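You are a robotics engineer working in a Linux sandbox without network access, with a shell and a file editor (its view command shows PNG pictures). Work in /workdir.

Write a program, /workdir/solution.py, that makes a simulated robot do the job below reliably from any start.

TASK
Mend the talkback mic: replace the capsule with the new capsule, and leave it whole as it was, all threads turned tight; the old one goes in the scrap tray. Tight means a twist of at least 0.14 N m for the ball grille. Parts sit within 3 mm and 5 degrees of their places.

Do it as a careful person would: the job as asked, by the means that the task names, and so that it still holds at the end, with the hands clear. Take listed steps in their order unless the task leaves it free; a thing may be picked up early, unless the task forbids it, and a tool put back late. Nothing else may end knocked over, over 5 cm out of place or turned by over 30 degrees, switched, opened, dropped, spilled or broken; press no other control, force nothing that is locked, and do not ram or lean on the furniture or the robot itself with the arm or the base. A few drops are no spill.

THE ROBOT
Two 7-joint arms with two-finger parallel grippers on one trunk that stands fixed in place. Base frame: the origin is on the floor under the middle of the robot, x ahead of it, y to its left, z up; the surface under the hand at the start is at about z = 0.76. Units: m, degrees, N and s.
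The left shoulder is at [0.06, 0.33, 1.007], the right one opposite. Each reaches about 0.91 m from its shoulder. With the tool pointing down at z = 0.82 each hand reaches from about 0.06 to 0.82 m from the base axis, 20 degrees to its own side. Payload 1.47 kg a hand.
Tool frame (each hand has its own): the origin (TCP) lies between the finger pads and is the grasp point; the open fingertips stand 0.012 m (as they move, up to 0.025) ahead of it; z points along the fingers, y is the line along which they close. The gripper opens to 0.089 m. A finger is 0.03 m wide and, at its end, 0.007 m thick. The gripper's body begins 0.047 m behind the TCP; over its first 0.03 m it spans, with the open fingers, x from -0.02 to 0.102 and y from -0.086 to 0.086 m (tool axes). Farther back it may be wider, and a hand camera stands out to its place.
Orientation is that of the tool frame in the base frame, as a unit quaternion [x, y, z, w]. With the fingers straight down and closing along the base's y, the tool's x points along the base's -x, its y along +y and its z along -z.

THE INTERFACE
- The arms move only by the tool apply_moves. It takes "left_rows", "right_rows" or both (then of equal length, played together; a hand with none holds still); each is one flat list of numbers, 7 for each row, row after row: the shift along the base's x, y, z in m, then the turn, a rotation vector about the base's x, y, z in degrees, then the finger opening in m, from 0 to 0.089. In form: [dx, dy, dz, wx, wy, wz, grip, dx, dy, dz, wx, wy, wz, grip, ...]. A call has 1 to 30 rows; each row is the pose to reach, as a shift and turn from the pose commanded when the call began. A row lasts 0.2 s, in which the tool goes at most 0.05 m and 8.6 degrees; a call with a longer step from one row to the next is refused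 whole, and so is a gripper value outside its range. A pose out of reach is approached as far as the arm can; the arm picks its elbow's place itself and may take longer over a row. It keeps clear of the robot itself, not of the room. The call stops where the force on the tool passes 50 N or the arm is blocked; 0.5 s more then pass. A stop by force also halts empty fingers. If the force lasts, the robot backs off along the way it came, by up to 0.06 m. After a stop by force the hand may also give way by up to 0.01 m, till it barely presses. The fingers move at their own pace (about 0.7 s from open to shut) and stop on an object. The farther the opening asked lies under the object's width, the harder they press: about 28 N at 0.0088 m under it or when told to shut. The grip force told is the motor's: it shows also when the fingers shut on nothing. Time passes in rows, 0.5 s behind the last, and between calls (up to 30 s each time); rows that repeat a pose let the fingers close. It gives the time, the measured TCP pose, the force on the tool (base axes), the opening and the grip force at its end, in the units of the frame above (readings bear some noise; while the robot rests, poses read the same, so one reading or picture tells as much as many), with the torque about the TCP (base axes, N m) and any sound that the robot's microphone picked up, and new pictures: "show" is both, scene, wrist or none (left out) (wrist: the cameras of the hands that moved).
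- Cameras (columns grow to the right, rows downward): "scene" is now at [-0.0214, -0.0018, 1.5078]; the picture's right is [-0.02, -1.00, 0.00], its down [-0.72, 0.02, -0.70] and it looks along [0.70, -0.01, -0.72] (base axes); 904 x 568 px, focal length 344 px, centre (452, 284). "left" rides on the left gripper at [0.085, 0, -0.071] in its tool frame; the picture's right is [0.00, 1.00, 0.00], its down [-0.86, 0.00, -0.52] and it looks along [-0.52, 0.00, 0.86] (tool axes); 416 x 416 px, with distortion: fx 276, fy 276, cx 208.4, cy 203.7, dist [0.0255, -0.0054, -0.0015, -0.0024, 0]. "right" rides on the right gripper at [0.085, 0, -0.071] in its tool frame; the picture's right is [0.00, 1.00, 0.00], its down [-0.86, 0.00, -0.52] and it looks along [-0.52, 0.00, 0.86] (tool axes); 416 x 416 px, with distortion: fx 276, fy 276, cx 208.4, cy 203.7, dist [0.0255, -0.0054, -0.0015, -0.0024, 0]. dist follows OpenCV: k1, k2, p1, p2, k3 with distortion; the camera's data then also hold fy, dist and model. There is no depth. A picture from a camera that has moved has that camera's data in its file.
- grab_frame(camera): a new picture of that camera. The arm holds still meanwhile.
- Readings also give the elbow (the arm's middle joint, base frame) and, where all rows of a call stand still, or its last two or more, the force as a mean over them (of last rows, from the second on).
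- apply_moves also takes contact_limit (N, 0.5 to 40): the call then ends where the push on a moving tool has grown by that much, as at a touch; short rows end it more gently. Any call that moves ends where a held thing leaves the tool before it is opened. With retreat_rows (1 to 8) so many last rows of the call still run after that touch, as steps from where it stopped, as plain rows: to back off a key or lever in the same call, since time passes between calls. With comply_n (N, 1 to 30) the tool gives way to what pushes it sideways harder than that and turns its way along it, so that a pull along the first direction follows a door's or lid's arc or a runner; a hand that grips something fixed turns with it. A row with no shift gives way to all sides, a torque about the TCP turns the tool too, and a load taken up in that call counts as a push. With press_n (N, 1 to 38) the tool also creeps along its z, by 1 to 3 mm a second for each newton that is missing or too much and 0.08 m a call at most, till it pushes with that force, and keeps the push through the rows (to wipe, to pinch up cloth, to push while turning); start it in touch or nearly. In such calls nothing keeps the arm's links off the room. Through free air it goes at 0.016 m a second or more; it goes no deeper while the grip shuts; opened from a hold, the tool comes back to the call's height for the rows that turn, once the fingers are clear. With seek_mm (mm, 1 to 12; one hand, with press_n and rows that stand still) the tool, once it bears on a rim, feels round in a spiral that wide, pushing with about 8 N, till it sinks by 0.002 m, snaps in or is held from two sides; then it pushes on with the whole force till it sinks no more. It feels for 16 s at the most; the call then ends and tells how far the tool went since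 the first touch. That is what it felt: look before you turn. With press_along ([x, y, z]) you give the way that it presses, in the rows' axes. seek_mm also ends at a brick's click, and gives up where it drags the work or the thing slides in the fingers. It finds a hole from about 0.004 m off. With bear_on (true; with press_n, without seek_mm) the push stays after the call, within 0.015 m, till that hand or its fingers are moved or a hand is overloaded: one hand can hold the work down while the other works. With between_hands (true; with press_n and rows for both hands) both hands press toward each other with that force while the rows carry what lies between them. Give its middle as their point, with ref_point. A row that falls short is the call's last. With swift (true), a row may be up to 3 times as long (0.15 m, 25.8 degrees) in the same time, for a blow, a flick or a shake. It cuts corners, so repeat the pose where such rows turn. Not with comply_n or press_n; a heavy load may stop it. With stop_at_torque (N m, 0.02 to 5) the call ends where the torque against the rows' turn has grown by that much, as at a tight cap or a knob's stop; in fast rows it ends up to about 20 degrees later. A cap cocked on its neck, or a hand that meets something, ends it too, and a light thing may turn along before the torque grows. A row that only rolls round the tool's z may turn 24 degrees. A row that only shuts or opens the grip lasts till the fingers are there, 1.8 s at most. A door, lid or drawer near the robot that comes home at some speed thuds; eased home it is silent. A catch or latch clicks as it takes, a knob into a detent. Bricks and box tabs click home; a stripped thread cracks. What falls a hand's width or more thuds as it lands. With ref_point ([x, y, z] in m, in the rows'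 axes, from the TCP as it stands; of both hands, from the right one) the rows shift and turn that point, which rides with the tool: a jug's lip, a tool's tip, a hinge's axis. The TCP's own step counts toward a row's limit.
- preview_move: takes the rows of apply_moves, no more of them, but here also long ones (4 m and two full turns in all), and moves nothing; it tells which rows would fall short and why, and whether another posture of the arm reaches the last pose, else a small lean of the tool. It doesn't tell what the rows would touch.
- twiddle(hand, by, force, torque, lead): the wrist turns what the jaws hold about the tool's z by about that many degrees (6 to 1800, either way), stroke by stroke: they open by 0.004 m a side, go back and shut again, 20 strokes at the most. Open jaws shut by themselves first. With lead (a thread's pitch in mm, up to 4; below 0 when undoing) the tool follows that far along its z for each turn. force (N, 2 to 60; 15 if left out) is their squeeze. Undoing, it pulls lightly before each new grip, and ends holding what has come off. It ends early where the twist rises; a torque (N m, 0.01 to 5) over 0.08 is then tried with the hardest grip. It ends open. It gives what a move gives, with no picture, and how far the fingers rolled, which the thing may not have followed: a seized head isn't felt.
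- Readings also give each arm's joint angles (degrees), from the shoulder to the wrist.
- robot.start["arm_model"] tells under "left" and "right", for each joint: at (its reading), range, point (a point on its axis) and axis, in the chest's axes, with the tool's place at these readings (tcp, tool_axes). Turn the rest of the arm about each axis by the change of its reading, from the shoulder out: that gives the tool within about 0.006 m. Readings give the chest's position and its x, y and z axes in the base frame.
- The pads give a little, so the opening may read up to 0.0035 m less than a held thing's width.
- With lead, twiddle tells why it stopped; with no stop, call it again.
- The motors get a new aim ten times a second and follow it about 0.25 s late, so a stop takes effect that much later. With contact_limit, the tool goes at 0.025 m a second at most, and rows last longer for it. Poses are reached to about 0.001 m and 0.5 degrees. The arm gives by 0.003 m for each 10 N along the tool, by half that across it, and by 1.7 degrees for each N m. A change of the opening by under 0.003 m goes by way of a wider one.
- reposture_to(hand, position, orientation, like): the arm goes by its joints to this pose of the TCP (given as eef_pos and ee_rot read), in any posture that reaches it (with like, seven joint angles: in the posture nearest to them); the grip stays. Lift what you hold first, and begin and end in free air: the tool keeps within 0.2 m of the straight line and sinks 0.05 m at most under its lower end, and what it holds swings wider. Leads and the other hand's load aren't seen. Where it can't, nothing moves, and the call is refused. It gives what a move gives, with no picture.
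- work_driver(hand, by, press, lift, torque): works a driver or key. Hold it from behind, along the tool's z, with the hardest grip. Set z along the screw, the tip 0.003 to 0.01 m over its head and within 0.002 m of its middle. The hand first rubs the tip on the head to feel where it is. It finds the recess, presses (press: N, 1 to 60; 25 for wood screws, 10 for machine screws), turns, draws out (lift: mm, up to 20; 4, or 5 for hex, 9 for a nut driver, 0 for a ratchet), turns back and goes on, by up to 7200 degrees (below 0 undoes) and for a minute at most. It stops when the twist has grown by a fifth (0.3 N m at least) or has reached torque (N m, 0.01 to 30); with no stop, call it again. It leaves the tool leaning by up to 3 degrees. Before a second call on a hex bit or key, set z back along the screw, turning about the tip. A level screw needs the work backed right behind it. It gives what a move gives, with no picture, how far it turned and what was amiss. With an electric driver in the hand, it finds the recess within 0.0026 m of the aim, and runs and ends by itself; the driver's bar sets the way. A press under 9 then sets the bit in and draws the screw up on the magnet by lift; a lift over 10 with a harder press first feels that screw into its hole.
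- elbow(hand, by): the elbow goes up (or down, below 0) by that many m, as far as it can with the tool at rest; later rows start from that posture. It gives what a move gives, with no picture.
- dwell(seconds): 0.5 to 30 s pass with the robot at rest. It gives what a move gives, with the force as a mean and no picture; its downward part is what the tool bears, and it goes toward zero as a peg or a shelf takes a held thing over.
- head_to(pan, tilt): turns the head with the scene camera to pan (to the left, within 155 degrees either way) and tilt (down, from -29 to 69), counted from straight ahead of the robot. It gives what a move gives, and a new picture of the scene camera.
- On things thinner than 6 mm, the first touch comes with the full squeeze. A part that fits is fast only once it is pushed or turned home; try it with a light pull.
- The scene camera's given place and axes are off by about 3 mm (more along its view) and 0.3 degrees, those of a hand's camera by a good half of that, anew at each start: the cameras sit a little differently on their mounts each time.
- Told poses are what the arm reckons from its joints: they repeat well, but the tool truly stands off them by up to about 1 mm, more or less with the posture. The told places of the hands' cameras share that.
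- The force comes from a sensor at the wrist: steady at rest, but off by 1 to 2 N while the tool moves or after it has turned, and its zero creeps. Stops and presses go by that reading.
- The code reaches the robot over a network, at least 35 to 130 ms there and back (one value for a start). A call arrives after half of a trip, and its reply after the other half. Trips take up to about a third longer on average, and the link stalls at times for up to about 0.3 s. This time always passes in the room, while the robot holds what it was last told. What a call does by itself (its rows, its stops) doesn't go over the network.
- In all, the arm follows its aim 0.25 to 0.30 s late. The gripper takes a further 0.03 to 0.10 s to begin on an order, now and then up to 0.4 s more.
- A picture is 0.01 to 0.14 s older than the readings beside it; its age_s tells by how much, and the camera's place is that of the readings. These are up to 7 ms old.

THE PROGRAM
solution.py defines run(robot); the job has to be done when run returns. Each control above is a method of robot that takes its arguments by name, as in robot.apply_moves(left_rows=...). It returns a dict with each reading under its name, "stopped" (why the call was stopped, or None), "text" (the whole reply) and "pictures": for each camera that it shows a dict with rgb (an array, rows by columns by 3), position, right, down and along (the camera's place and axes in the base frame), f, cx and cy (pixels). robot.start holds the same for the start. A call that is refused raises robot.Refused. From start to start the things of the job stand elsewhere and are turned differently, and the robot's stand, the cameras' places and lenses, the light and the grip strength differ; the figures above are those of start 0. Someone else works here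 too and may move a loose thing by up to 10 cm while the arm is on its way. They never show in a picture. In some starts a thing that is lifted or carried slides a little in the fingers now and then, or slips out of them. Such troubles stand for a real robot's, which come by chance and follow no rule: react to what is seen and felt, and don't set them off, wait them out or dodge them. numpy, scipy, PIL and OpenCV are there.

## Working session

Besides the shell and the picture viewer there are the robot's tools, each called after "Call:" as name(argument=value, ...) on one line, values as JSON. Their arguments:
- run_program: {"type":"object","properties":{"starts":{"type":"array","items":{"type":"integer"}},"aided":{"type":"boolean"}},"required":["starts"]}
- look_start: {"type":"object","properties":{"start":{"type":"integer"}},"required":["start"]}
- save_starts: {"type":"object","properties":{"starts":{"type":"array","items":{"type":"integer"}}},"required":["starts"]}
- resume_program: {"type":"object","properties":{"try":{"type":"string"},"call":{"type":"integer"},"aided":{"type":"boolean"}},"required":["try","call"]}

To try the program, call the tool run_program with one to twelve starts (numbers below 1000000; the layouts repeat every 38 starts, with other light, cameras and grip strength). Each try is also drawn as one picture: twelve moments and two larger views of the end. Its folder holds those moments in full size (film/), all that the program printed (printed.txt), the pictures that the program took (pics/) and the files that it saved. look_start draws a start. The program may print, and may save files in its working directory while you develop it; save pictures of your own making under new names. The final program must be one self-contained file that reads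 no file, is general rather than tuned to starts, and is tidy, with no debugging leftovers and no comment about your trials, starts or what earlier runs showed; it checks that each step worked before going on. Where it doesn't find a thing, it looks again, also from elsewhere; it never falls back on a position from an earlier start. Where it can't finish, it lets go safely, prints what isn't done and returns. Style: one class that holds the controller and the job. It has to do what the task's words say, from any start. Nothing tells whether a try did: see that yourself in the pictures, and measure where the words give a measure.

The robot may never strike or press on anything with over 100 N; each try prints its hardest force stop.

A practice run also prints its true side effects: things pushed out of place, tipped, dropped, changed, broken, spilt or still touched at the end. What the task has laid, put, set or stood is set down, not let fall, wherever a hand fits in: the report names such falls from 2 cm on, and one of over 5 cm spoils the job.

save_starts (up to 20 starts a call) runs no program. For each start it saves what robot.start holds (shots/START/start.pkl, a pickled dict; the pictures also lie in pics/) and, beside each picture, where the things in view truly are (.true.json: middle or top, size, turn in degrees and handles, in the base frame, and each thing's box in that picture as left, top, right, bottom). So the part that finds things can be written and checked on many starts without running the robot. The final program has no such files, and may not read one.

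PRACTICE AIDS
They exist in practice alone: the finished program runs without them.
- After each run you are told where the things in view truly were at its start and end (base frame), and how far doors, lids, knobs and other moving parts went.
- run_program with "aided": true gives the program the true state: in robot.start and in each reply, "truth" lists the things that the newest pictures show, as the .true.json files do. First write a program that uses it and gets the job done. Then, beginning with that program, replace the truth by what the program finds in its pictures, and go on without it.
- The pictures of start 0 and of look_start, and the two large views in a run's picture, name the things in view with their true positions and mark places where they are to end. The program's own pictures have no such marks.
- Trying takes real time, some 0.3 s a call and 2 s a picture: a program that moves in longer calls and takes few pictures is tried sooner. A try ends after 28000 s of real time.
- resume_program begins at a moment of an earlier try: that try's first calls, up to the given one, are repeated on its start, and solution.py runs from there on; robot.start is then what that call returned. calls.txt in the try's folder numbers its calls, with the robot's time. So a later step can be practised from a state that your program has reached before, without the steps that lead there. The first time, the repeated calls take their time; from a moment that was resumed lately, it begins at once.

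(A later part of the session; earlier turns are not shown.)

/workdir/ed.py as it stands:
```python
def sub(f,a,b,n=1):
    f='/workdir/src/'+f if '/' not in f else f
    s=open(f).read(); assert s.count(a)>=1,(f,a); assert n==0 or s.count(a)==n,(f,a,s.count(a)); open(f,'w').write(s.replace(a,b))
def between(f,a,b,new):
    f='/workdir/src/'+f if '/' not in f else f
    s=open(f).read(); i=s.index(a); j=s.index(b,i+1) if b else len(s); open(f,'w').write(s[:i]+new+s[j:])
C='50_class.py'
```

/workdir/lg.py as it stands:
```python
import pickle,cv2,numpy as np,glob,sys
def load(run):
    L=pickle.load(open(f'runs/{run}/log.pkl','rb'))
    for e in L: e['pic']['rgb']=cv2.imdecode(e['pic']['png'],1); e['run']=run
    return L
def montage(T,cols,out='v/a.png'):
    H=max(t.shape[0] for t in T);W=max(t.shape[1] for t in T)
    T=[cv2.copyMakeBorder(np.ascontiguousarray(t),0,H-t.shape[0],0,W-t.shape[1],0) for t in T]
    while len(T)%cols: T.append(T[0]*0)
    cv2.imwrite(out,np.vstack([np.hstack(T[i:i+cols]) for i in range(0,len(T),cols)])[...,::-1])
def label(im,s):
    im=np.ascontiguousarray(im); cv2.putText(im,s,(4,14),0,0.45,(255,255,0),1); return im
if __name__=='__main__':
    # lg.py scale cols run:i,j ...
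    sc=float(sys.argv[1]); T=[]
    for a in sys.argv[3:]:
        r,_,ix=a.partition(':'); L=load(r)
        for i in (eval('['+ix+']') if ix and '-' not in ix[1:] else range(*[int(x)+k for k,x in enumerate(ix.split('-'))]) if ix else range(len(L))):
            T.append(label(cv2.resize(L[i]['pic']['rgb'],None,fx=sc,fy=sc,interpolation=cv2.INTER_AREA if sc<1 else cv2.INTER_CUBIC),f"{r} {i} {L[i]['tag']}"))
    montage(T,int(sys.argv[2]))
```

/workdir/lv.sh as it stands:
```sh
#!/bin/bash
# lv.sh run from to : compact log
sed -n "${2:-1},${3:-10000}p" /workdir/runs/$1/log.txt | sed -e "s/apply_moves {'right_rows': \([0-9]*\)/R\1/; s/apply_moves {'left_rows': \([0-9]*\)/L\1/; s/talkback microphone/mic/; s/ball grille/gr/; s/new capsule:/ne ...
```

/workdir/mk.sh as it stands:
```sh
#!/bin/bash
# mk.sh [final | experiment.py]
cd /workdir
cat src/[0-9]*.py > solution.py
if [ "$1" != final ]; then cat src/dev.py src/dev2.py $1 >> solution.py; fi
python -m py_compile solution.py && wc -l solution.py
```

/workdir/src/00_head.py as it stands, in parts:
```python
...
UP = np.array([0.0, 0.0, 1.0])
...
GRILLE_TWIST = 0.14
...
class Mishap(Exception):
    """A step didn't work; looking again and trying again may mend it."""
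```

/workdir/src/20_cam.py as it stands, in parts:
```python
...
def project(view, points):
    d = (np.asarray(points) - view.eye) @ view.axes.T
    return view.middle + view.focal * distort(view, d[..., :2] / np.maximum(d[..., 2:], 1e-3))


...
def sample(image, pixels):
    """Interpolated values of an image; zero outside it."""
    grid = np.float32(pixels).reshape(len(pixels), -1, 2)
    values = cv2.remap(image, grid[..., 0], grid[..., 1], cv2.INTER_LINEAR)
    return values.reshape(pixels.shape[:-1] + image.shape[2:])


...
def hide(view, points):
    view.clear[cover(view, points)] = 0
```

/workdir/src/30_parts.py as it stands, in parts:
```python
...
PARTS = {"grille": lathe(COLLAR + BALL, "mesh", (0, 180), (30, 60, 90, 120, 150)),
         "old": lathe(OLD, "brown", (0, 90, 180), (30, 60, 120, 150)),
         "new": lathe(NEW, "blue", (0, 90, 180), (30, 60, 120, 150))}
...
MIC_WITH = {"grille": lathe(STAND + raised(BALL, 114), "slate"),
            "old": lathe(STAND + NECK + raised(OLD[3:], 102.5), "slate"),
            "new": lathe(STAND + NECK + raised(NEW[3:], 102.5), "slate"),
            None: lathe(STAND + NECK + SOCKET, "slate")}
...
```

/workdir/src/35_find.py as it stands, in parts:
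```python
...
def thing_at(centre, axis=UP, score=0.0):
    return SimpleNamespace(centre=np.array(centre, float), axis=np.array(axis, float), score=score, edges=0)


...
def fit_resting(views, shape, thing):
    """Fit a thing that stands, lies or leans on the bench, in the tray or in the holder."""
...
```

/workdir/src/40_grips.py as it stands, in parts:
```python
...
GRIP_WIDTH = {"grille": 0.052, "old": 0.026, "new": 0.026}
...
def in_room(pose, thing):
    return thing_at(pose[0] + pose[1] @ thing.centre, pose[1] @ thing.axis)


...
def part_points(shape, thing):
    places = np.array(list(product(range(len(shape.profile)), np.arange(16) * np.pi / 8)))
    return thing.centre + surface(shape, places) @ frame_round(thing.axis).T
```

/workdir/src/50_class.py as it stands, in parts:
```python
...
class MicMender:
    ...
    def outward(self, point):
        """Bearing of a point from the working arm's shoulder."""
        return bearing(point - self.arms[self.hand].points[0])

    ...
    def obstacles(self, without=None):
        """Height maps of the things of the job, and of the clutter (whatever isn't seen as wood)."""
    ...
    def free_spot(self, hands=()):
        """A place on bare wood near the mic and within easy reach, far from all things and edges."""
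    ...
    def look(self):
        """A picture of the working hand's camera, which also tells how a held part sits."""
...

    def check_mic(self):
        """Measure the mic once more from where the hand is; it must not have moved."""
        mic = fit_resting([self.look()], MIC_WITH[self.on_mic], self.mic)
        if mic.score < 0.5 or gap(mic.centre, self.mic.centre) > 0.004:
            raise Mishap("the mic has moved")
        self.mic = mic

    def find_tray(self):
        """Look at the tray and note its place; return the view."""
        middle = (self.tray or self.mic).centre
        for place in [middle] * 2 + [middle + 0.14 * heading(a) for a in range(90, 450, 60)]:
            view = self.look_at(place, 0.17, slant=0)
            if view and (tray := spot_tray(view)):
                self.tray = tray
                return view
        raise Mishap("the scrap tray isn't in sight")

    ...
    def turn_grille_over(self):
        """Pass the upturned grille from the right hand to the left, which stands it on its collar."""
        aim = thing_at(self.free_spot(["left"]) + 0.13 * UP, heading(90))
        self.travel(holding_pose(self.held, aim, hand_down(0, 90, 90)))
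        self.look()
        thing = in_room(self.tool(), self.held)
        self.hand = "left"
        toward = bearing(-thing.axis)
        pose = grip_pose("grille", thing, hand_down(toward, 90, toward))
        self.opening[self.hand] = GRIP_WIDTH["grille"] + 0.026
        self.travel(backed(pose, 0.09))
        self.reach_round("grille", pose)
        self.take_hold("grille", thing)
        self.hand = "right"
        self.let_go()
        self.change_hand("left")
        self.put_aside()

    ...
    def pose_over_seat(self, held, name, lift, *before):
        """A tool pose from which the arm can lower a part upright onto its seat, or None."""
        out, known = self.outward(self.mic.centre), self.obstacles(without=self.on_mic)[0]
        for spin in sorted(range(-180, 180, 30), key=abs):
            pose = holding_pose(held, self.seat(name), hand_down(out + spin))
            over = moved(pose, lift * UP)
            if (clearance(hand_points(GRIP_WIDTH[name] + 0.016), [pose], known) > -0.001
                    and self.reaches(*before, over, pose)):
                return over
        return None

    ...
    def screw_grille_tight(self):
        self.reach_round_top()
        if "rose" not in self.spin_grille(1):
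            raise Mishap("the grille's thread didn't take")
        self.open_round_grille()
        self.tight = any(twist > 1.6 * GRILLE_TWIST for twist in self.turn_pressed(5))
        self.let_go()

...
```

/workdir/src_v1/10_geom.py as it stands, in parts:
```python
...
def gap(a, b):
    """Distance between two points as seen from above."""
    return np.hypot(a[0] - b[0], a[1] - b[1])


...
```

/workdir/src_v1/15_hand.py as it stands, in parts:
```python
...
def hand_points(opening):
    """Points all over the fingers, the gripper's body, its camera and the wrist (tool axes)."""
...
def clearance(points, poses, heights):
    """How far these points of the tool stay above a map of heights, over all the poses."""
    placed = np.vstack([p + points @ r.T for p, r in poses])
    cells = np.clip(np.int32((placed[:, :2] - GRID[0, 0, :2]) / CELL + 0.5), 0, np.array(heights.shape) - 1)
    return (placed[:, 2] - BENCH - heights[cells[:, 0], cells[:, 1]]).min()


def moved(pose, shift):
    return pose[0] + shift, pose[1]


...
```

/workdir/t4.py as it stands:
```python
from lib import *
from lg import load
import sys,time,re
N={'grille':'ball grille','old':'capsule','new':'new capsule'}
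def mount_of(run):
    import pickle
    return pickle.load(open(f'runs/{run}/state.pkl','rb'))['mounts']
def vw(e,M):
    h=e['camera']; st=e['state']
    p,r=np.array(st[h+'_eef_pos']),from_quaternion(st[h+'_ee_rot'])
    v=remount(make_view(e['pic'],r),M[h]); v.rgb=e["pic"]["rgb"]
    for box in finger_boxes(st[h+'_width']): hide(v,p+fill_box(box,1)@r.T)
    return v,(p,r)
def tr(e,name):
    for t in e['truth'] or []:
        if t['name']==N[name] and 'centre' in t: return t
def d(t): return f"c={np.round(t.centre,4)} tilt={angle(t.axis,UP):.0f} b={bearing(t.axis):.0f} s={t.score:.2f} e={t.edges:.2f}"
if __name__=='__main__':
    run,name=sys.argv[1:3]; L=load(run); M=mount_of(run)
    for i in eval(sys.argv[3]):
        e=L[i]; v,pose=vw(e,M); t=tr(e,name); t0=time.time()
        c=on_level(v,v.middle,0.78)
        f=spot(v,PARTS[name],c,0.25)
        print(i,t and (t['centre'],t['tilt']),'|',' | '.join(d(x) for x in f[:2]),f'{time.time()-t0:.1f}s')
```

```bash
cd /workdir && grep -n ">> fit_new\|MISHAP" runs/021_start9/log.txt; n=$(grep -n ">> fit_new" runs/021_start9/log.txt | head -1 | cut -d: -f1); ./lv.sh 021_start9 $n $((n+95)) 200
```

```text
91:   >> fit_new_capsule
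118:   !! MISHAP the mic has moved in check_mic
135:   >> fit_new_capsule
166:   !! MISHAP the mic has moved in check_mic
184:   >> fit_new_capsule
212:   !! MISHAP the mic has moved in check_mic
230:   >> fit_new_capsule
258:   !! MISHAP the mic has moved in check_mic
276:   >> fit_new_capsule
304:   !! MISHAP the mic has moved in check_mic
 >> fit_new_capsule
 >> locate:new
#62 R13} t=219.2 p=[0.7413,0.0749,0.841] F=[0.0,-0.3,-0.1] T=[0.04,-0.01,0.03] w=0.0416 J=[32,55,-2,66,2,28,60] 
#63 pic 16 right locate:new new:[0.788,0.086,0.775]/-174.0/0 gr:[0.551,-0.114,0.786]/-87.0/0 capsule:[0.678,0.147,0.779]/-74.0/0 mic:[0.685,-0.08,0.808]/-90.0/0
#64 R19} t=224.2 p=[0.7536,0.0504,0.84] F=[0.3,-0.1,0.1] T=[0.0,0.03,0.0] w=0.0416 J=[15,57,21,66,-28,30,-47] 
#65 pic 17 right locate:new new:[0.788,0.086,0.775]/-174.0/0 gr:[0.551,-0.114,0.786]/-87.0/0 mic:[0.685,-0.08,0.808]/-90.0/0
 locate c=[0.7872,0.0857,0.7739] a=[-0.0,0.0,1.0] s=0.88 e=0.98
 >> pick:new
#66 R11} t=228.5 p=[0.7555,0.0658,0.8392] F=[0.3,-0.2,-0.3] T=[0.05,0.01,0.04] w=0.0476 J=[22,56,10,70,-13,19,3] 
#67 pic 18 right look_again:new new:[0.788,0.086,0.775]/-174.0/0 gr:[0.551,-0.114,0.786]/-87.0/0 capsule:[0.678,0.147,0.779]/-74.0/0 mic:[0.685,-0.08,0.808]/-90.0/0
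 look_again c=[0.7867,0.0855,0.7738] a=[-0.0,0.0,1.0] s=0.93 e=1.00
#68 R2} t=229.8 p=[0.7609,0.0678,0.8291] F=[0.3,-0.4,-0.2] T=[0.07,0.02,0.05] w=0.0476 J=[22,58,11,67,-12,20,2] 
#69 R9,'contact_limit': 5} t=232.3 p=[0.7798,0.0821,0.7995] F=[-0.4,0.0,0.0] T=[0.0,-0.04,-0.02] w=0.0476 J=[24,68,10,54,-12,23,1] 
#70 pic 19 right look_again:new new:[0.788,0.086,0.775]/-174.0/0 gr:[0.551,-0.114,0.786]/-87.0/0 mic:[0.685,-0.08,0.808]/-90.0/0
 look_again c=[0.7863,0.0846,0.7736] a=[0.0,0.01,1.0] s=0.82 e=1.00
#71 R2} t=233.6 p=[0.7796,0.0801,0.7986] F=[-0.5,0.1,0.0] T=[-0.01,-0.06,-0.04] w=0.0476 J=[24,68,10,55,-12,22,1] 
#72 R4} t=235.5 p=[0.7797,0.0801,0.7988] F=[-0.18,-0.03,0.35] T=[-0.01,0.0,-0.01] w=0.0259 J=[24,68,10,55,-12,22,1] 
#73 R5} t=237.1 p=[0.7794,0.0798,0.8287] F=[-0.2,0.1,-0.2] T=[-0.01,-0.03,-0.02] w=0.0259 J=[23,64,11,56,-12,24,1] 
 >> inspect_mic
#74 R9} t=239.7 p=[0.6707,-0.0859,0.9451] F=[0.2,-0.1,0.0] T=[0.0,0.03,-0.01] w=0.0259 J=[16,41,10,62,-7,77,3] 
#75 pic 20 right inspect_mic new:[0.665,-0.088,0.92]/169.0/36 gr:[0.551,-0.114,0.786]/-87.0/0 mic:[0.685,-0.08,0.808]/-90.0/0
 held True c=[-0.0079,0.0003,0.0245] a=[0.67,0.0,-0.74] room c=[0.6635,-0.0891,0.9206] a=[0.62,0.25,0.74]
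 mic True c=[0.6845,-0.0805,0.7597] a=[0.0,0.0,1.0] s=0.90 e=0.95 None None
#76 R7} t=242.7 p=[0.6748,-0.0837,0.9097] F=[-0.2,0.2,0.0] T=[-0.01,-0.01,-0.02] w=0.0259 J=[18,23,2,117,-14,-1,12] 
 >> line_up
#77 pic 21 right check_mic new:[0.687,-0.079,0.887]/173.0/5 gr:[0.551,-0.114,0.786]/-87.0/0 mic:[0.685,-0.08,0.808]/-90.0/0
 held True c=[-0.0065,-0.0001,0.0241] a=[0.64,-0.0,-0.77] room c=[0.6851,-0.0795,0.8874] a=[-0.02,-0.01,1.0]
 !! MISHAP the mic has moved in check_mic
 >> clear_hands
#78 R6} t=245.0 p=[0.6747,-0.084,0.9501] F=[-0.1,0.0,0.1] T=[-0.01,0.02,-0.02] w=0.0259 J=[15,19,6,116,-12,4,10] 
 >> put_down
#79 R8} t=247.4 p=[0.6399,-0.2176,0.8334] F=[-0.1,0.3,0.1] T=[-0.03,0.03,-0.04] w=0.0259 J=[15,24,-7,132,-12,-16,12] 
#80 pic 22 right put_down new:[0.652,-0.215,0.81]/163.0/4 gr:[0.551,-0.114,0.786]/-87.0/0 mic:[0.685,-0.08,0.808]/-90.0/0
 held True c=[-0.0064,0.0002,0.0242] a=[0.63,-0.0,-0.77] room c=[0.6505,-0.2158,0.8108] a=[-0.02,0.0,1.0]
#81 R13,'contact_limit': 4} t=250.7 p=[0.64,-0.217,0.7988] F=[0.2,-0.2,0.1] T=[0.04,0.03,0.04] w=0.0255 J=[17,30,-8,132,-11,-21,11] ['touch 11
#82 dwell {'seconds': 0.6} t=251.9 p=[0.6403,-0.2171,0.7988] F=[0.24,-0.18,0.03] T=[0.03,0.03,0.02] w=0.0255 J=[16,30,-8,131,-11,-21,11] 
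#83 R4} t=253.7 p=[0.6403,-0.2171,0.7988] F=[0.33,-0.14,0.04] T=[0.02,0.03,0.03] w=0.0416 J=[16,30,-8,131,-11,-21,11] 
#84 R4} t=255.1 p=[0.6047,-0.2236,0.8404] F=[0.3,-0.4,-0.1] T=[0.04,0.02,0.04] w=0.0416 J=[18,18,-9,140,-10,-19,10] 
#85 R16} t=259.7 p=[0.3007,-0.4202,1.0798] F=[0.2,0.0,-0.1] T=[-0.02,0.03,-0.01] w=0.0416 J=[-58,-49,22,134,17,93,-27] 
 >> next_step
 >> inspect_mic
#86 R19} t=264.2 p=[0.6697,-0.0788,0.9448] F=[0.2,-0.2,-0.5] T=[0.01,0.02,0.01] w=0.0416 J=[-129,-53,123,60,42,86,13] 
#87 pic 23 right inspect_mic new:[0.653,-0.215,0.775]/163.0/0 gr:[0.551,-0.114,0.786]/-87.0/0 mic:[0.685,-0.08,0.808]/-90.0/0
 mic True c=[0.6849,-0.0804,0.7599] a=[0.0,0.0,1.0] s=0.86 e=0.93 None None
 >> fit_new_capsule
 >> locate:new
#88 R7} t=266.9 p=[0.6355,-0.2183,0.8564] F=[0.1,-0.4,-0.1] T=[0.05,0.02,0.01] w=0.0416 J=[-125,-44,122,95,40,64,-24] 
#89 pic 24 right locate:new new:[0.653,-0.215,0.775]/163.0/0 gr:[0.551,-0.114,0.786]/-87.0/0 mic:[0.685,-0.08,0.808]/-90.0/0
#90 R14} t=270.9 p=[0.648,-0.2008,0.8508] F=[0.4,-0.4,-0.4] T=[0.04,0.06,0.0] w=0.0416 J=[-120,-56,111,89,54,73,61] 
#91 pic 25 right locate:new new:[0.734,-0.269,0.773]/-124.0/90 gr:[0.551,-0.114,0.786]/-87.0/0 mic:[0.685,-0.08,0.808]/-90.0/0
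#92 R9} t=275.8 p=[0.72,-0.2635,0.8554] F=[0.2,-0.3,0.0] T=[0.03,0.03,0.0] w=0.0416 J=[-143,-60,123,67,48,77,9] 
#93 pic 26 right locate:new new:[0.734,-0.269,0.773]/-124.0/90 gr:[0.551,-0.114,0.786]/-87.0/0 mic:[0.685,-0.08,0.808]/-90.0/0
#94 R14} t=279.7 p=[0.7267,-0.2825,0.8542] F=[0.4,-0.3,-0.7] T=[0.02,0.05,0.02] w=0.0416 J=[-151,-55,135,66,38,73,-78] 
#95 pic 27 right locate:new new:[0.734,-0.269,0.773]/-124.0/90 gr:[0.551,-0.114,0.786]/-87.0/0 mic:[0.685,-0.08,0.808]/-90.0/0
 locate c=[0.7339,-0.2692,0.7751] a=[-0.83,0.55,0.01] s=0.67 e=0.80
 >> pick:new
#96 R16} t=284.4 p=[0.725,-0.2628,0.8394] F=[0.3,-0.2,0.2] T=[0.01,0.05,0.01] w=0.0476 J=[-144,-62,122,66,50,76,18] 
#97 pic 28 right look_again:new new:[0.734,-0.269,0.773]/-124.0/90 gr:[0.551,-0.114,0.786]/-87.0/0 mic:[0.685,-0.08,0.808]/-90.0/0
 look_again c=[0.734,-0.2693,0.7752] a=[-0.83,0.55,0.01] s=0.75 e=0.83
#98 R2} t=285.8 p=[0.7242,-0.2627,0.8275] F=[0.3,-0.2,-0.2] T=[0.01,0.05,0.01] w=0.0476 J=[-143,-63,123,67,51,75,17] 
#99 R9,'contact_limit': 5} t=288.2 p=[0.7238,-0.2627,0.7885] F=[0.0,0.0,-0.2] T=[0.0,0.0,0.0] w=0.0476 J=[-143,-66,124,68,53,71,16] 
#100 pic 29 right look_again:new new:[0.734,-0.269,0.773]/-124.0/90 gr:[0.551,-0.114,0.786]/-87.0/0 mic:[0.685,-0.08,0.808]/-90.0/0
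 look_again c=[0.7337,-0.2693,0.7753] a=[-0.83,0.55,0.01] s=0.66 e=0.77
#101 R2} t=289.5 p=[0.7249,-0.2629,0.7896] F=[0.0,0.1,-0.4] T=[-0.02,-0.01,0.0] w=0.0476 J=[-143,-66,124,68,53,72,16] 
#102 R4} t=291.4 p=[0.7243,-0.263,0.7898] F=[0.06,0.07,-0.23] T=[-0.02,0.02,0.0] w=0.0255 J=[-143,-66,124,69,53,71,16] 
#103 R5} t=293.1 p=[0.7246,-0.2634,0.8196] F=[0.1,0.0,-0.5] T=[-0.01,0.01,0.0] w=0.0255 J=[-143,-63,124,68,50,73,17] 
 >> inspect_mic
#104 R9} t=295.7 p=[0.6696,-0.0774,0.945] F=[0.0,0.2,-0.4] T=[-0.03,-0.01,0.0] w=0.0255 J=[-129,-54,122,59,43,87,12] 
#105 pic 30 right inspect_mic new:[0.68,-0.079,0.928]/-99.0/90 gr:[0.551,-0.114,0.786]/-87.0/0 mic:[0.685,-0.08,0.808]/-90.0/0
 held True c=[0.0116,0.0001,0.0139] a=[-1.0,-0.0,-0.01] room c=[0.681,-0.0791,0.9311] a=[-0.99,0.14,0.01]
 mic True c=[0.6848,-0.0804,0.7601] a=[0.0,0.0,1.0] s=0.87 e=0.94 None None
#106 R27} t=302.5 p=[0.6836,-0.0946,0.8999] F=[0.3,0.1,-0.7] T=[0.02,0.02,0.13] w=0.0255 J=[-153,-55,143,92,118,104,47] 
 >> line_up
#107 pic 31 right check_mic new:[0.686,-0.079,0.888]/96.0/1 gr:[0.551,-0.114,0.786]/-87.0/0 mic:[0.685,-0.08,0.808]/-90.0/0
 held True c=[0.0116,-0.0005,0.0134] a=[-1.0,0.01,-0.01] room c=[0.686,-0.0816,0.8881] a=[0.0,0.01,1.0]
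 !! MISHAP the mic has moved in check_mic
 >> clear_hands
#108 R6} t=305.0 p=[0.6832,-0.0946,0.9399] F=[0.2,0.0,-1.1] T=[0.09,-0.01,0.12] w=0.0255 J=[-152,-50,141,93,117,103,50] 
 >> put_down
#109 R29} t=311.6 p=[0.6407,-0.2129,0.8254] F=[-0.1,0.4,-0.6] T=[-0.06,-0.01,0.01] w=0.0255 J=[-119,-62,107,93,64,75,-32] 
#110 R2} t=312.6 p=[0.6385,-0.2185,0.8211] F=[-0.1,0.5,-0.6] T=[-0.07,-0.01,-0.01] w=0.0255 J=[-118,-63,106,94,63,74,-34] 
#111 pic 32 right put_down new:[0.649,-0.216,0.805]/-79.0/90 gr:[0.551,-0.114,0.786]/-87.0/0 mic:[0.685,-0.08,0.808]/-90.0/0
 held True c=[0.0112,-0.0002,0.0146] a=[-1.0,0.0,-0.01] room c=[0.6495,-0.2162,0.8066] a=[-0.98,-0.19,0.0]
#112 R13,'contact_limit': 4} t=315.7 p=[0.6388,-0.2181,0.7892] F=[0.2,-0.4,0.7] T=[0.03,0.02,0.0] w=0.0255 J=[-119,-65,109,94,65,71,-35] ['touch 10
#113 dwell {'seconds': 0.6} t=316.9 p=[0.6388,-0.2179,0.7892] F=[0.2,-0.36,0.57] T=[0.03,0.05,0.0] w=0.0255 J=[-119,-65,109,94,65,71,-35] 
#114 R4} t=318.7 p=[0.6388,-0.2179,0.7892] F=[0.26,-0.16,0.19] T=[0.02,0.03,0.0] w=0.0423 J=[-119,-65,109,94,65,71,-35] 
#115 R4} t=320.2 p=[0.6385,-0.2185,0.8446] F=[0.0,-0.1,0.4] T=[0.02,-0.01,0.0] w=0.0423 J=[-118,-61,105,93,61,76,-34] 
#116 R17} t=324.3 p=[0.299,-0.42,1.0795] F=[0.1,-0.4,-0.2] T=[0.04,0.02,0.0] w=0.0423 J=[-81,-58,33,132,28,100,-43] 
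 >> next_step
 >> inspect_mic
#117 R19} t=328.9 p=[0.6715,-0.0865,0.9449] F=[0.2,-0.3,0.3] T=[0.03,0.01,0.0] w=0.0423 J=[-125,-62,105,59,58,93,-23] 
#118 pic 33 right inspect_mic new:[0.65,-0.217,0.773]/-79.0/90 gr:[0.551,-0.114,0.786]/-87.0/0 mic:[0.685,-0.08,0.808]/-90.0/0
 mic True c=[0.6847,-0.0805,0.7604] a=[0.0,0.0,1.0] s=0.91 e=0.95 None None
 >> fit_new_capsule
 >> locate:new
#119 R7} t=331.6 p=[0.6347,-0.2181,0.8552] F=[0.2,-0.2,0.1] T=[0.03,0.03,0.0] w=0.0423 J=[-116,-62,101,93,63,79,-34] 
```

View /workdir/runs/021_start9/film.png

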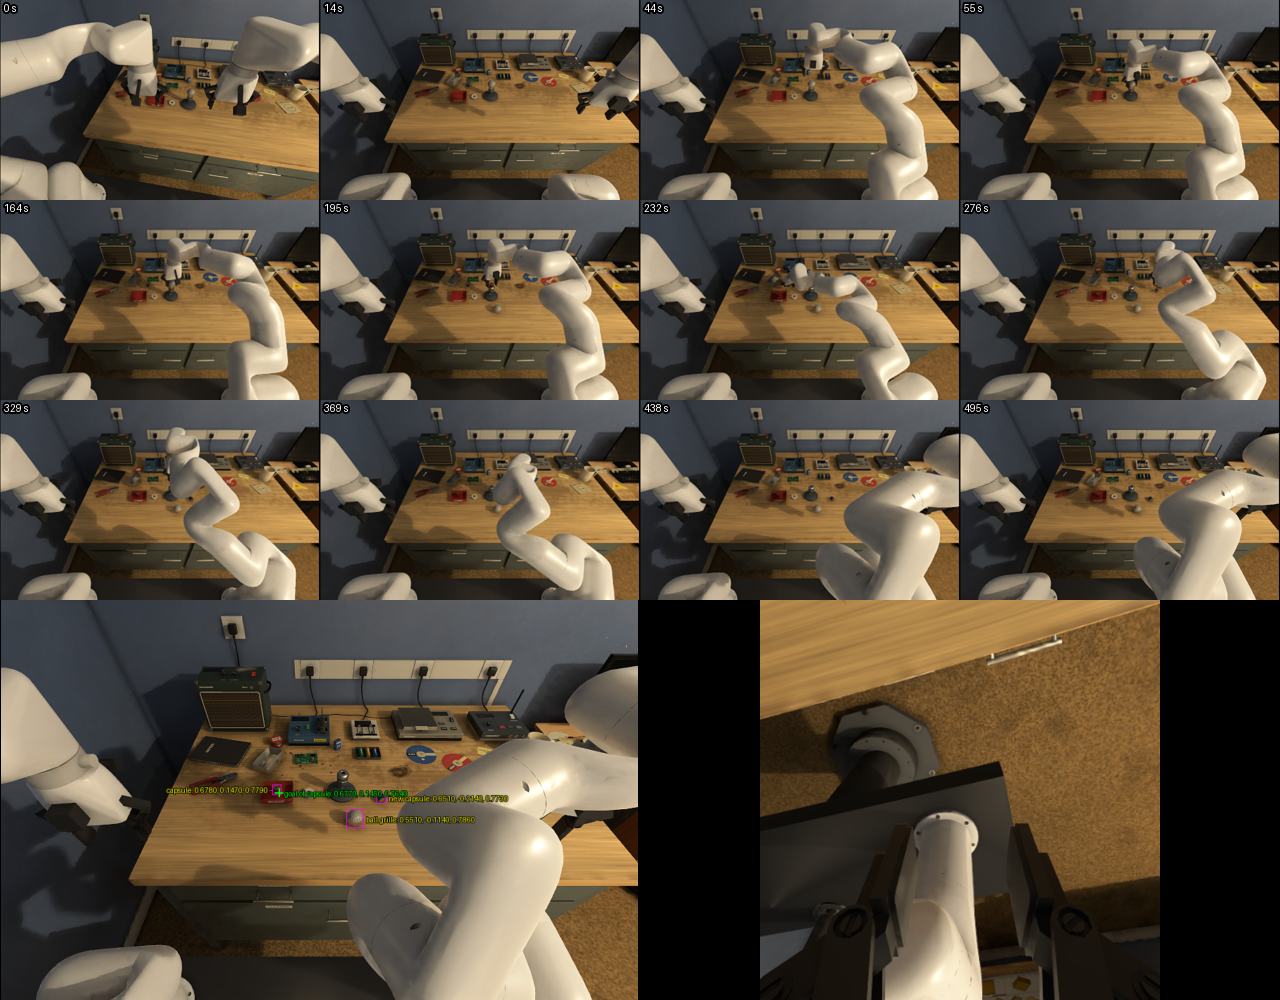

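```bash
cd /workdir && grep "pic .* check_mic" runs/021_start9/log.txt | cut -c1-40; python lg.py 1 3 021_start9:20,21,30,31,39,47
```

```text
#15 pic 6 right check_mic new capsule:[0
#18 pic 7 right check_mic new capsule:[0
#45 pic 11 right check_mic new capsule:[
#48 pic 12 right check_mic new capsule:[
#77 pic 21 right check_mic new capsule:[
#107 pic 31 right check_mic new capsule:
#135 pic 39 right check_mic new capsule:
#163 pic 47 right check_mic new capsule:
#191 pic 55 right check_mic new capsule:
```

View /workdir/v/a.png

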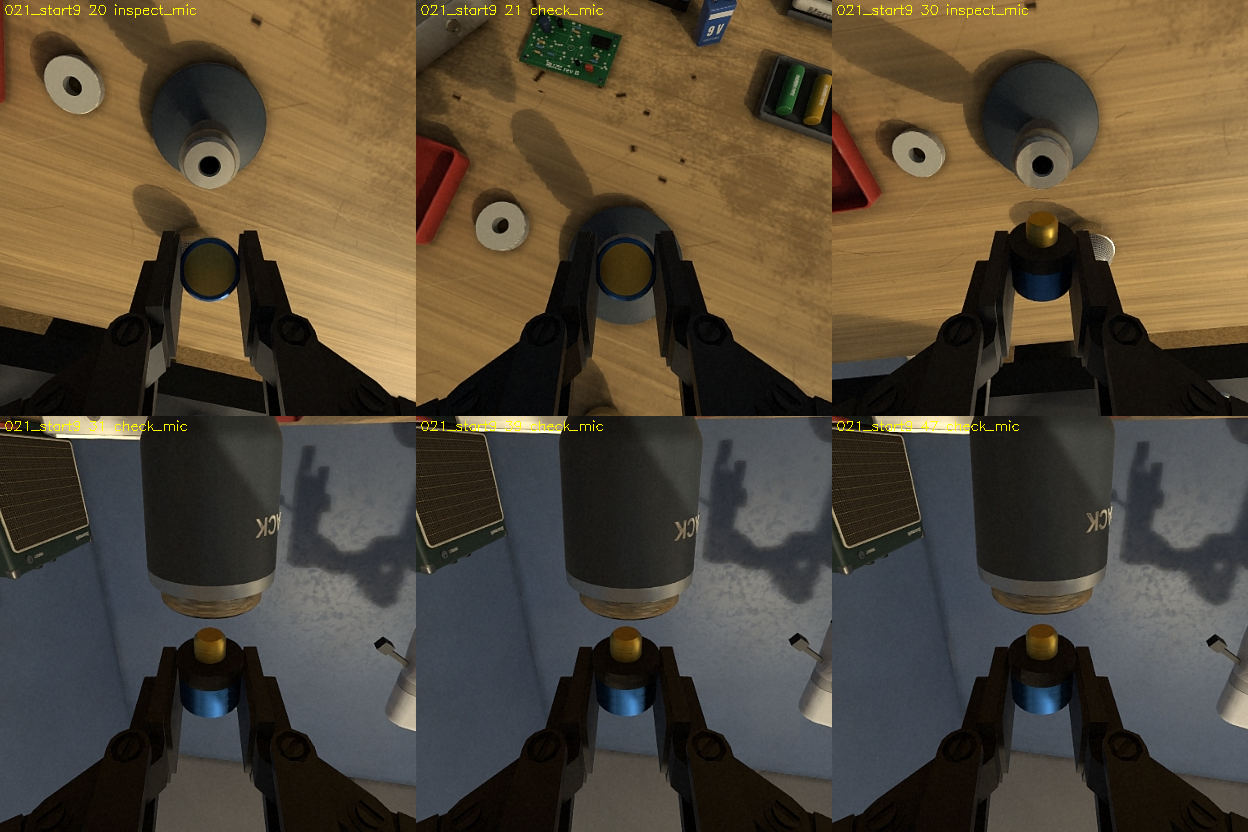

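```bash
cd /workdir && cat > t8.py <<'E'
from t6 import *
import glob
def tmic(e):
    for t in e['truth'] or []:
        if t['name']=='talkback microphone' and 'centre' in t: return t
run='021_start9'; L=load(run); M=mount_of(run); S=pickle.load(open(f'runs/{run}/state.pkl','rb'))
for i,h in ((21,thing_at([-0.0065,-0.0001,0.0241],[0.64,-0.0,-0.77])),(31,thing_at([0.0116,-0.0005,0.0134],[-1,0,0])),(39,thing_at([0.0116,-0.0005,0.0134],[-1,0,0])),(47,thing_at([0.0116,-0.0005,0.0134],[-1,0,0]))):
    v,pose=vw(L[i],M); hide(v,part_points(PARTS['new'],in_room(pose,h)))
    for off in ([0,0,0],[0.002,0,0],[0,0.002,0],[0.01,0,0],[0,0.01,0],[0.05,0.02,0],[-0.03,-0.05,0]):
        t=fit_resting([v],MIC_WITH[None],thing_at(np.array([0.6848,-0.0804,0.76])+off)); print(i,off,d(t))
E
python t8.py; grep -h "check_mic c" runs/021_start*/log.txt | sed 's/.*s=/s=/' | sort | uniq -c | head -20
```

```text
21 [0, 0, 0] c=[ 0.6832 -0.0805  0.7602] tilt=0 b=0 s=0.00 e=1.00
21 [0.002, 0, 0] c=[ 0.6832 -0.0805  0.7602] tilt=0 b=0 s=0.00 e=1.00
21 [0, 0.002, 0] c=[ 0.6833 -0.0806  0.7602] tilt=0 b=0 s=0.00 e=1.00
21 [0.01, 0, 0] c=[ 0.6948 -0.0804  0.76  ] tilt=0 b=0 s=0.00 e=0.00
21 [0, 0.01, 0] c=[ 0.6821 -0.0722  0.7599] tilt=0 b=0 s=0.00 e=0.50
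21 [0.05, 0.02, 0] c=[ 0.7367 -0.0597  0.7601] tilt=0 b=0 s=0.03 e=0.10
21 [-0.03, -0.05, 0] c=[ 0.6556 -0.1292  0.76  ] tilt=0 b=0 s=0.00 e=0.17
31 [0, 0, 0] c=[ 0.6851 -0.0821  0.7606] tilt=0 b=0 s=0.00 e=0.76
31 [0.002, 0, 0] c=[ 0.6851 -0.082   0.7606] tilt=0 b=0 s=0.00 e=0.76
31 [0, 0.002, 0] c=[ 0.6851 -0.082   0.7606] tilt=0 b=0 s=0.00 e=0.76
31 [0.01, 0, 0] c=[ 0.691  -0.0818  0.7597] tilt=0 b=0 s=0.00 e=0.17
31 [0, 0.01, 0] c=[ 0.6851 -0.0791  0.7598] tilt=0 b=0 s=0.00 e=0.59
31 [0.05, 0.02, 0] c=[ 0.7336 -0.0623  0.7596] tilt=0 b=0 s=0.00 e=0.13
31 [-0.03, -0.05, 0] c=[ 0.6548 -0.1304  0.76  ] tilt=0 b=0 s=0.00 e=0.00
39 [0, 0, 0] c=[ 0.6851 -0.0817  0.7606] tilt=0 b=0 s=0.00 e=0.78
39 [0.002, 0, 0] c=[ 0.6851 -0.0817  0.7605] tilt=0 b=0 s=0.00 e=0.78
39 [0, 0.002, 0] c=[ 0.6851 -0.0817  0.7605] tilt=0 b=0 s=0.00 e=0.78
39 [0.01, 0, 0] c=[ 0.691  -0.0811  0.7599] tilt=0 b=0 s=0.00 e=0.19
39 [0, 0.01, 0] c=[ 0.6849 -0.0777  0.7601] tilt=0 b=0 s=0.00 e=0.50
39 [0.05, 0.02, 0] c=[ 0.7329 -0.0633  0.7597] tilt=0 b=0 s=0.00 e=0.14
39 [-0.03, -0.05, 0] c=[ 0.6548 -0.1304  0.76  ] tilt=0 b=0 s=0.00 e=0.00
47 [0, 0, 0] c=[ 0.685  -0.0819  0.7604] tilt=0 b=0 s=0.00 e=0.77
47 [0.002, 0, 0] c=[ 0.685  -0.082   0.7604] tilt=0 b=0 s=0.00 e=0.77
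47 [0, 0.002, 0] c=[ 0.685  -0.0819  0.7604] tilt=0 b=0 s=0.00 e=0.77
47 [0.01, 0, 0] c=[ 0.6944 -0.0838  0.76  ] tilt=0 b=0 s=0.00 e=0.15
47 [0, 0.01, 0] c=[ 0.6847 -0.0769  0.7602] tilt=0 b=0 s=0.00 e=0.46
47 [0.05, 0.02, 0] c=[ 0.7353 -0.0583  0.7596] tilt=0 b=0 s=0.00 e=0.14
47 [-0.03, -0.05, 0] c=[ 0.6548 -0.1304  0.76  ] tilt=0 b=0 s=0.00 e=0.00
      1 s=0.58 e=0.78
      1 s=0.59 e=0.79
      1 s=0.60 e=0.79
      1 s=0.61 e=0.76
      1 s=0.61 e=0.78
      1 s=0.61 e=0.80
      1 s=0.62 e=0.76
      1 s=0.64 e=0.79
      1 s=0.65 e=0.82
      1 s=0.65 e=0.85
      1 s=0.68 e=0.83
      1 s=0.69 e=0.85
      1 s=0.72 e=0.82
      1 s=0.72 e=0.88
      2 s=0.72 e=0.93
      1 s=0.73 e=0.91
      2 s=0.74 e=0.91
      1 s=0.74 e=0.92
      1 s=0.74 e=0.93
      1 s=0.75 e=0.87
```

```bash
cd /workdir && python - <<'E'
from ed import *
between(C,'    def check_mic(self):','    def find_tray','''    def check_mic(self):
        """Measure the mic once more from where the hand is; it must not have moved."""
        view = self.look()
        mic = fit_resting([view], MIC_WITH[self.on_mic], self.mic)
        if mic.edges < 0.6 or gap(mic.centre, self.mic.centre) > 0.004:
            raise Mishap("the mic has moved")
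        if mic.score > 0.5 or sample(view.clear, project(view, [mic.centre + 0.085 * UP]))[0] > 0.5:
            self.mic = mic

''')
sub(C,'''        out, known = self.outward(self.mic.centre), self.obstacles(without=self.on_mic)[0]
        for spin''','''        out, heights = self.outward(self.mic.centre), np.maximum(self.obstacles(without=self.on_mic)[0], 0.05)
        for spin''')
sub(C,'clearance(hand_points(GRIP_WIDTH[name] + 0.016), [pose], known) > -0.001','clearance(hand_points(GRIP_WIDTH[name] + 0.016), [pose], heights) > -0.001')
E
python - <<'E'
from lg import load
import glob
for r in ['020_start8','021_start9','021_start2','021_start16']:
    L=load(r); print(r,[ (i,round(e['state']['right_elbow'][2],2),round(e['state']['right_elbow'][0],2)) for i,e in enumerate(L) if e['state']['right_elbow'][2]<1.12], [ (i,e['state']['left_elbow']) for i,e in enumerate(L) if e['state']['left_elbow'][2]<1.12])
E
for s in 0 1 2 4 5 6 10 12 13 16 18; do echo "== $s"; grep -A40 ">> screw_grille" runs/021_start$s/log.txt | grep -v "pic " | awk '/twiddle/{f=1} f' | grep -o "twiddle.*\|T=\[[^]]*\]" | sed 's/twiddle.*J=\[[^]]*\]//' | head -14 | tr '\n' ' ' | sed 's/T=\[[^,]*, [^,]*, //g' | cut -c1-330; echo; done
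```

```text
020_start8 [(8, 0.9, 0.17)] []
021_start9 [(13, 1.04, 0.3), (19, 1.07, 0.32), (28, 1.12, 0.3), (29, 1.1, 0.31), (35, 1.1, 0.23), (37, 1.1, 0.23), (40, 1.12, 0.23), (43, 1.09, 0.23), (44, 1.12, 0.23), (45, 1.1, 0.23), (48, 1.11, 0.23), (49, 1.11, 0.26), (50, 1.1, 0.23), (52, 1.1, 0.23), (53, 1.08, 0.24), (56, 1.09, 0.23)] []
021_start2 [(13, 1.11, 0.3), (17, 1.12, 0.32), (19, 1.12, 0.32)] []
021_start16 [(13, 1.07, 0.27), (18, 1.09, 0.3), (19, 1.05, 0.3)] []
== 0
 ['fingers rolled: 720.0', 'strokes: 6']  ['fingers rolled: 299.0', 'strokes: 4', 'stopped: the twist at the wrist rose to the torque asked for'] -0.01] -0.01] -0.02] -0.02] 0.17] 0.2] 0.2] 0.27] -0.01] -0.01] -0.01] 0.0] 

== 1
 ['fingers rolled: 720.0', 'strokes: 6']  ['fingers rolled: 309.0', 'strokes: 4', 'stopped: the twist at the wrist rose to the torque asked for'] -0.01] 0.01] 0.01] 0.0] 0.18] 0.23] 0.23] 0.15] 0.45] 0.01] 0.01] 0.0] 

== 2
 ['fingers rolled: 720.0', 'strokes: 6']  ['fingers rolled: 299.0', 'strokes: 4', 'stopped: the twist at the wrist rose to the torque asked for'] -0.01] -0.02] -0.01] -0.01] 0.18] 0.23] -0.02] -0.02] 0.0] 0.01] 0.0] 0.0] 

== 4
 ['fingers rolled: 720.0', 'strokes: 6']  ['fingers rolled: 299.0', 'strokes: 4', 'stopped: the twist at the wrist rose to the torque asked for'] 0.0] 0.0] 0.0] 0.01] 0.2] 0.23] 0.01] 0.01] 0.0] 0.0] 0.0] 0.0] 

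== 5
 ['fingers rolled: 720.0', 'strokes: 6']  ['fingers rolled: 309.0', 'strokes: 4', 'stopped: the twist at the wrist rose to the torque asked for'] 0.0] 0.0] 0.03] 0.01] 0.19] 0.24] 0.0] 0.0] -0.01] -0.01] -0.01] -0.01] 

== 6
 ['fingers rolled: 720.0', 'strokes: 6']  ['fingers rolled: 309.0', 'strokes: 4', 'stopped: the twist at the wrist rose to the torque asked for'] 0.01] 0.01] 0.0] 0.0] 0.16] 0.2] 0.24] 0.01] 0.01] -0.01] 0.01] 0.01] 

== 10
 ['fingers rolled: 720.0', 'strokes: 6']  ['fingers rolled: 289.0', 'strokes: 4', 'stopped: the twist at the wrist rose to the torque asked for'] 0.04] 0.04] 0.03] 0.03] 0.2] 0.24] 0.29] 0.05] 0.05] 0.0] 0.02] 0.02] 

== 12
 ['fingers rolled: 720.0', 'strokes: 6']  ['fingers rolled: 301.0', 'strokes: 4', 'stopped: the twist at the wrist rose to the torque asked for'] 0.0] 0.0] 0.0] -0.01] 0.18] 0.22] 0.24] 0.01] 0.01] 0.0] -0.01] 0.0] 

== 13
 ['fingers rolled: 720.0', 'strokes: 6']  ['fingers rolled: 300.0', 'strokes: 4', 'stopped: the twist at the wrist rose to the torque asked for'] 0.0] 0.0] 0.0] 0.0] 0.17] 0.22] 0.24] -0.01] -0.01] 0.0] 0.0] 0.0] 

== 16
 ['fingers rolled: 720.0', 'strokes: 5']  ['fingers rolled: 309.0', 'strokes: 4', 'stopped: the twist at the wrist rose to the torque asked for'] -0.01] 0.0] 0.0] -0.01] 0.16] 0.21] 0.22] 0.26] -0.01] -0.01] -0.01] -0.01] 

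== 18
 ['fingers rolled: 720.0', 'strokes: 6']  ['fingers rolled: 300.0', 'strokes: 4', 'stopped: the twist at the wrist rose to the torque asked for'] 0.01] 0.02] 0.01] 0.01] 0.21] 0.26] 0.02] 0.02] 0.0] -0.01] 0.0] 0.0] 
```

```bash
cd /workdir && python - <<'E'
from ed import *
sub(C,'twist > 1.6 * GRILLE_TWIST','twist > 1.5 * GRILLE_TWIST')
sub(C,'self.free_spot(["left"]) + 0.13 * UP','self.free_spot(["left"]) + 0.16 * UP')
E
./mk.sh
```

```text
1515 solution.py
```

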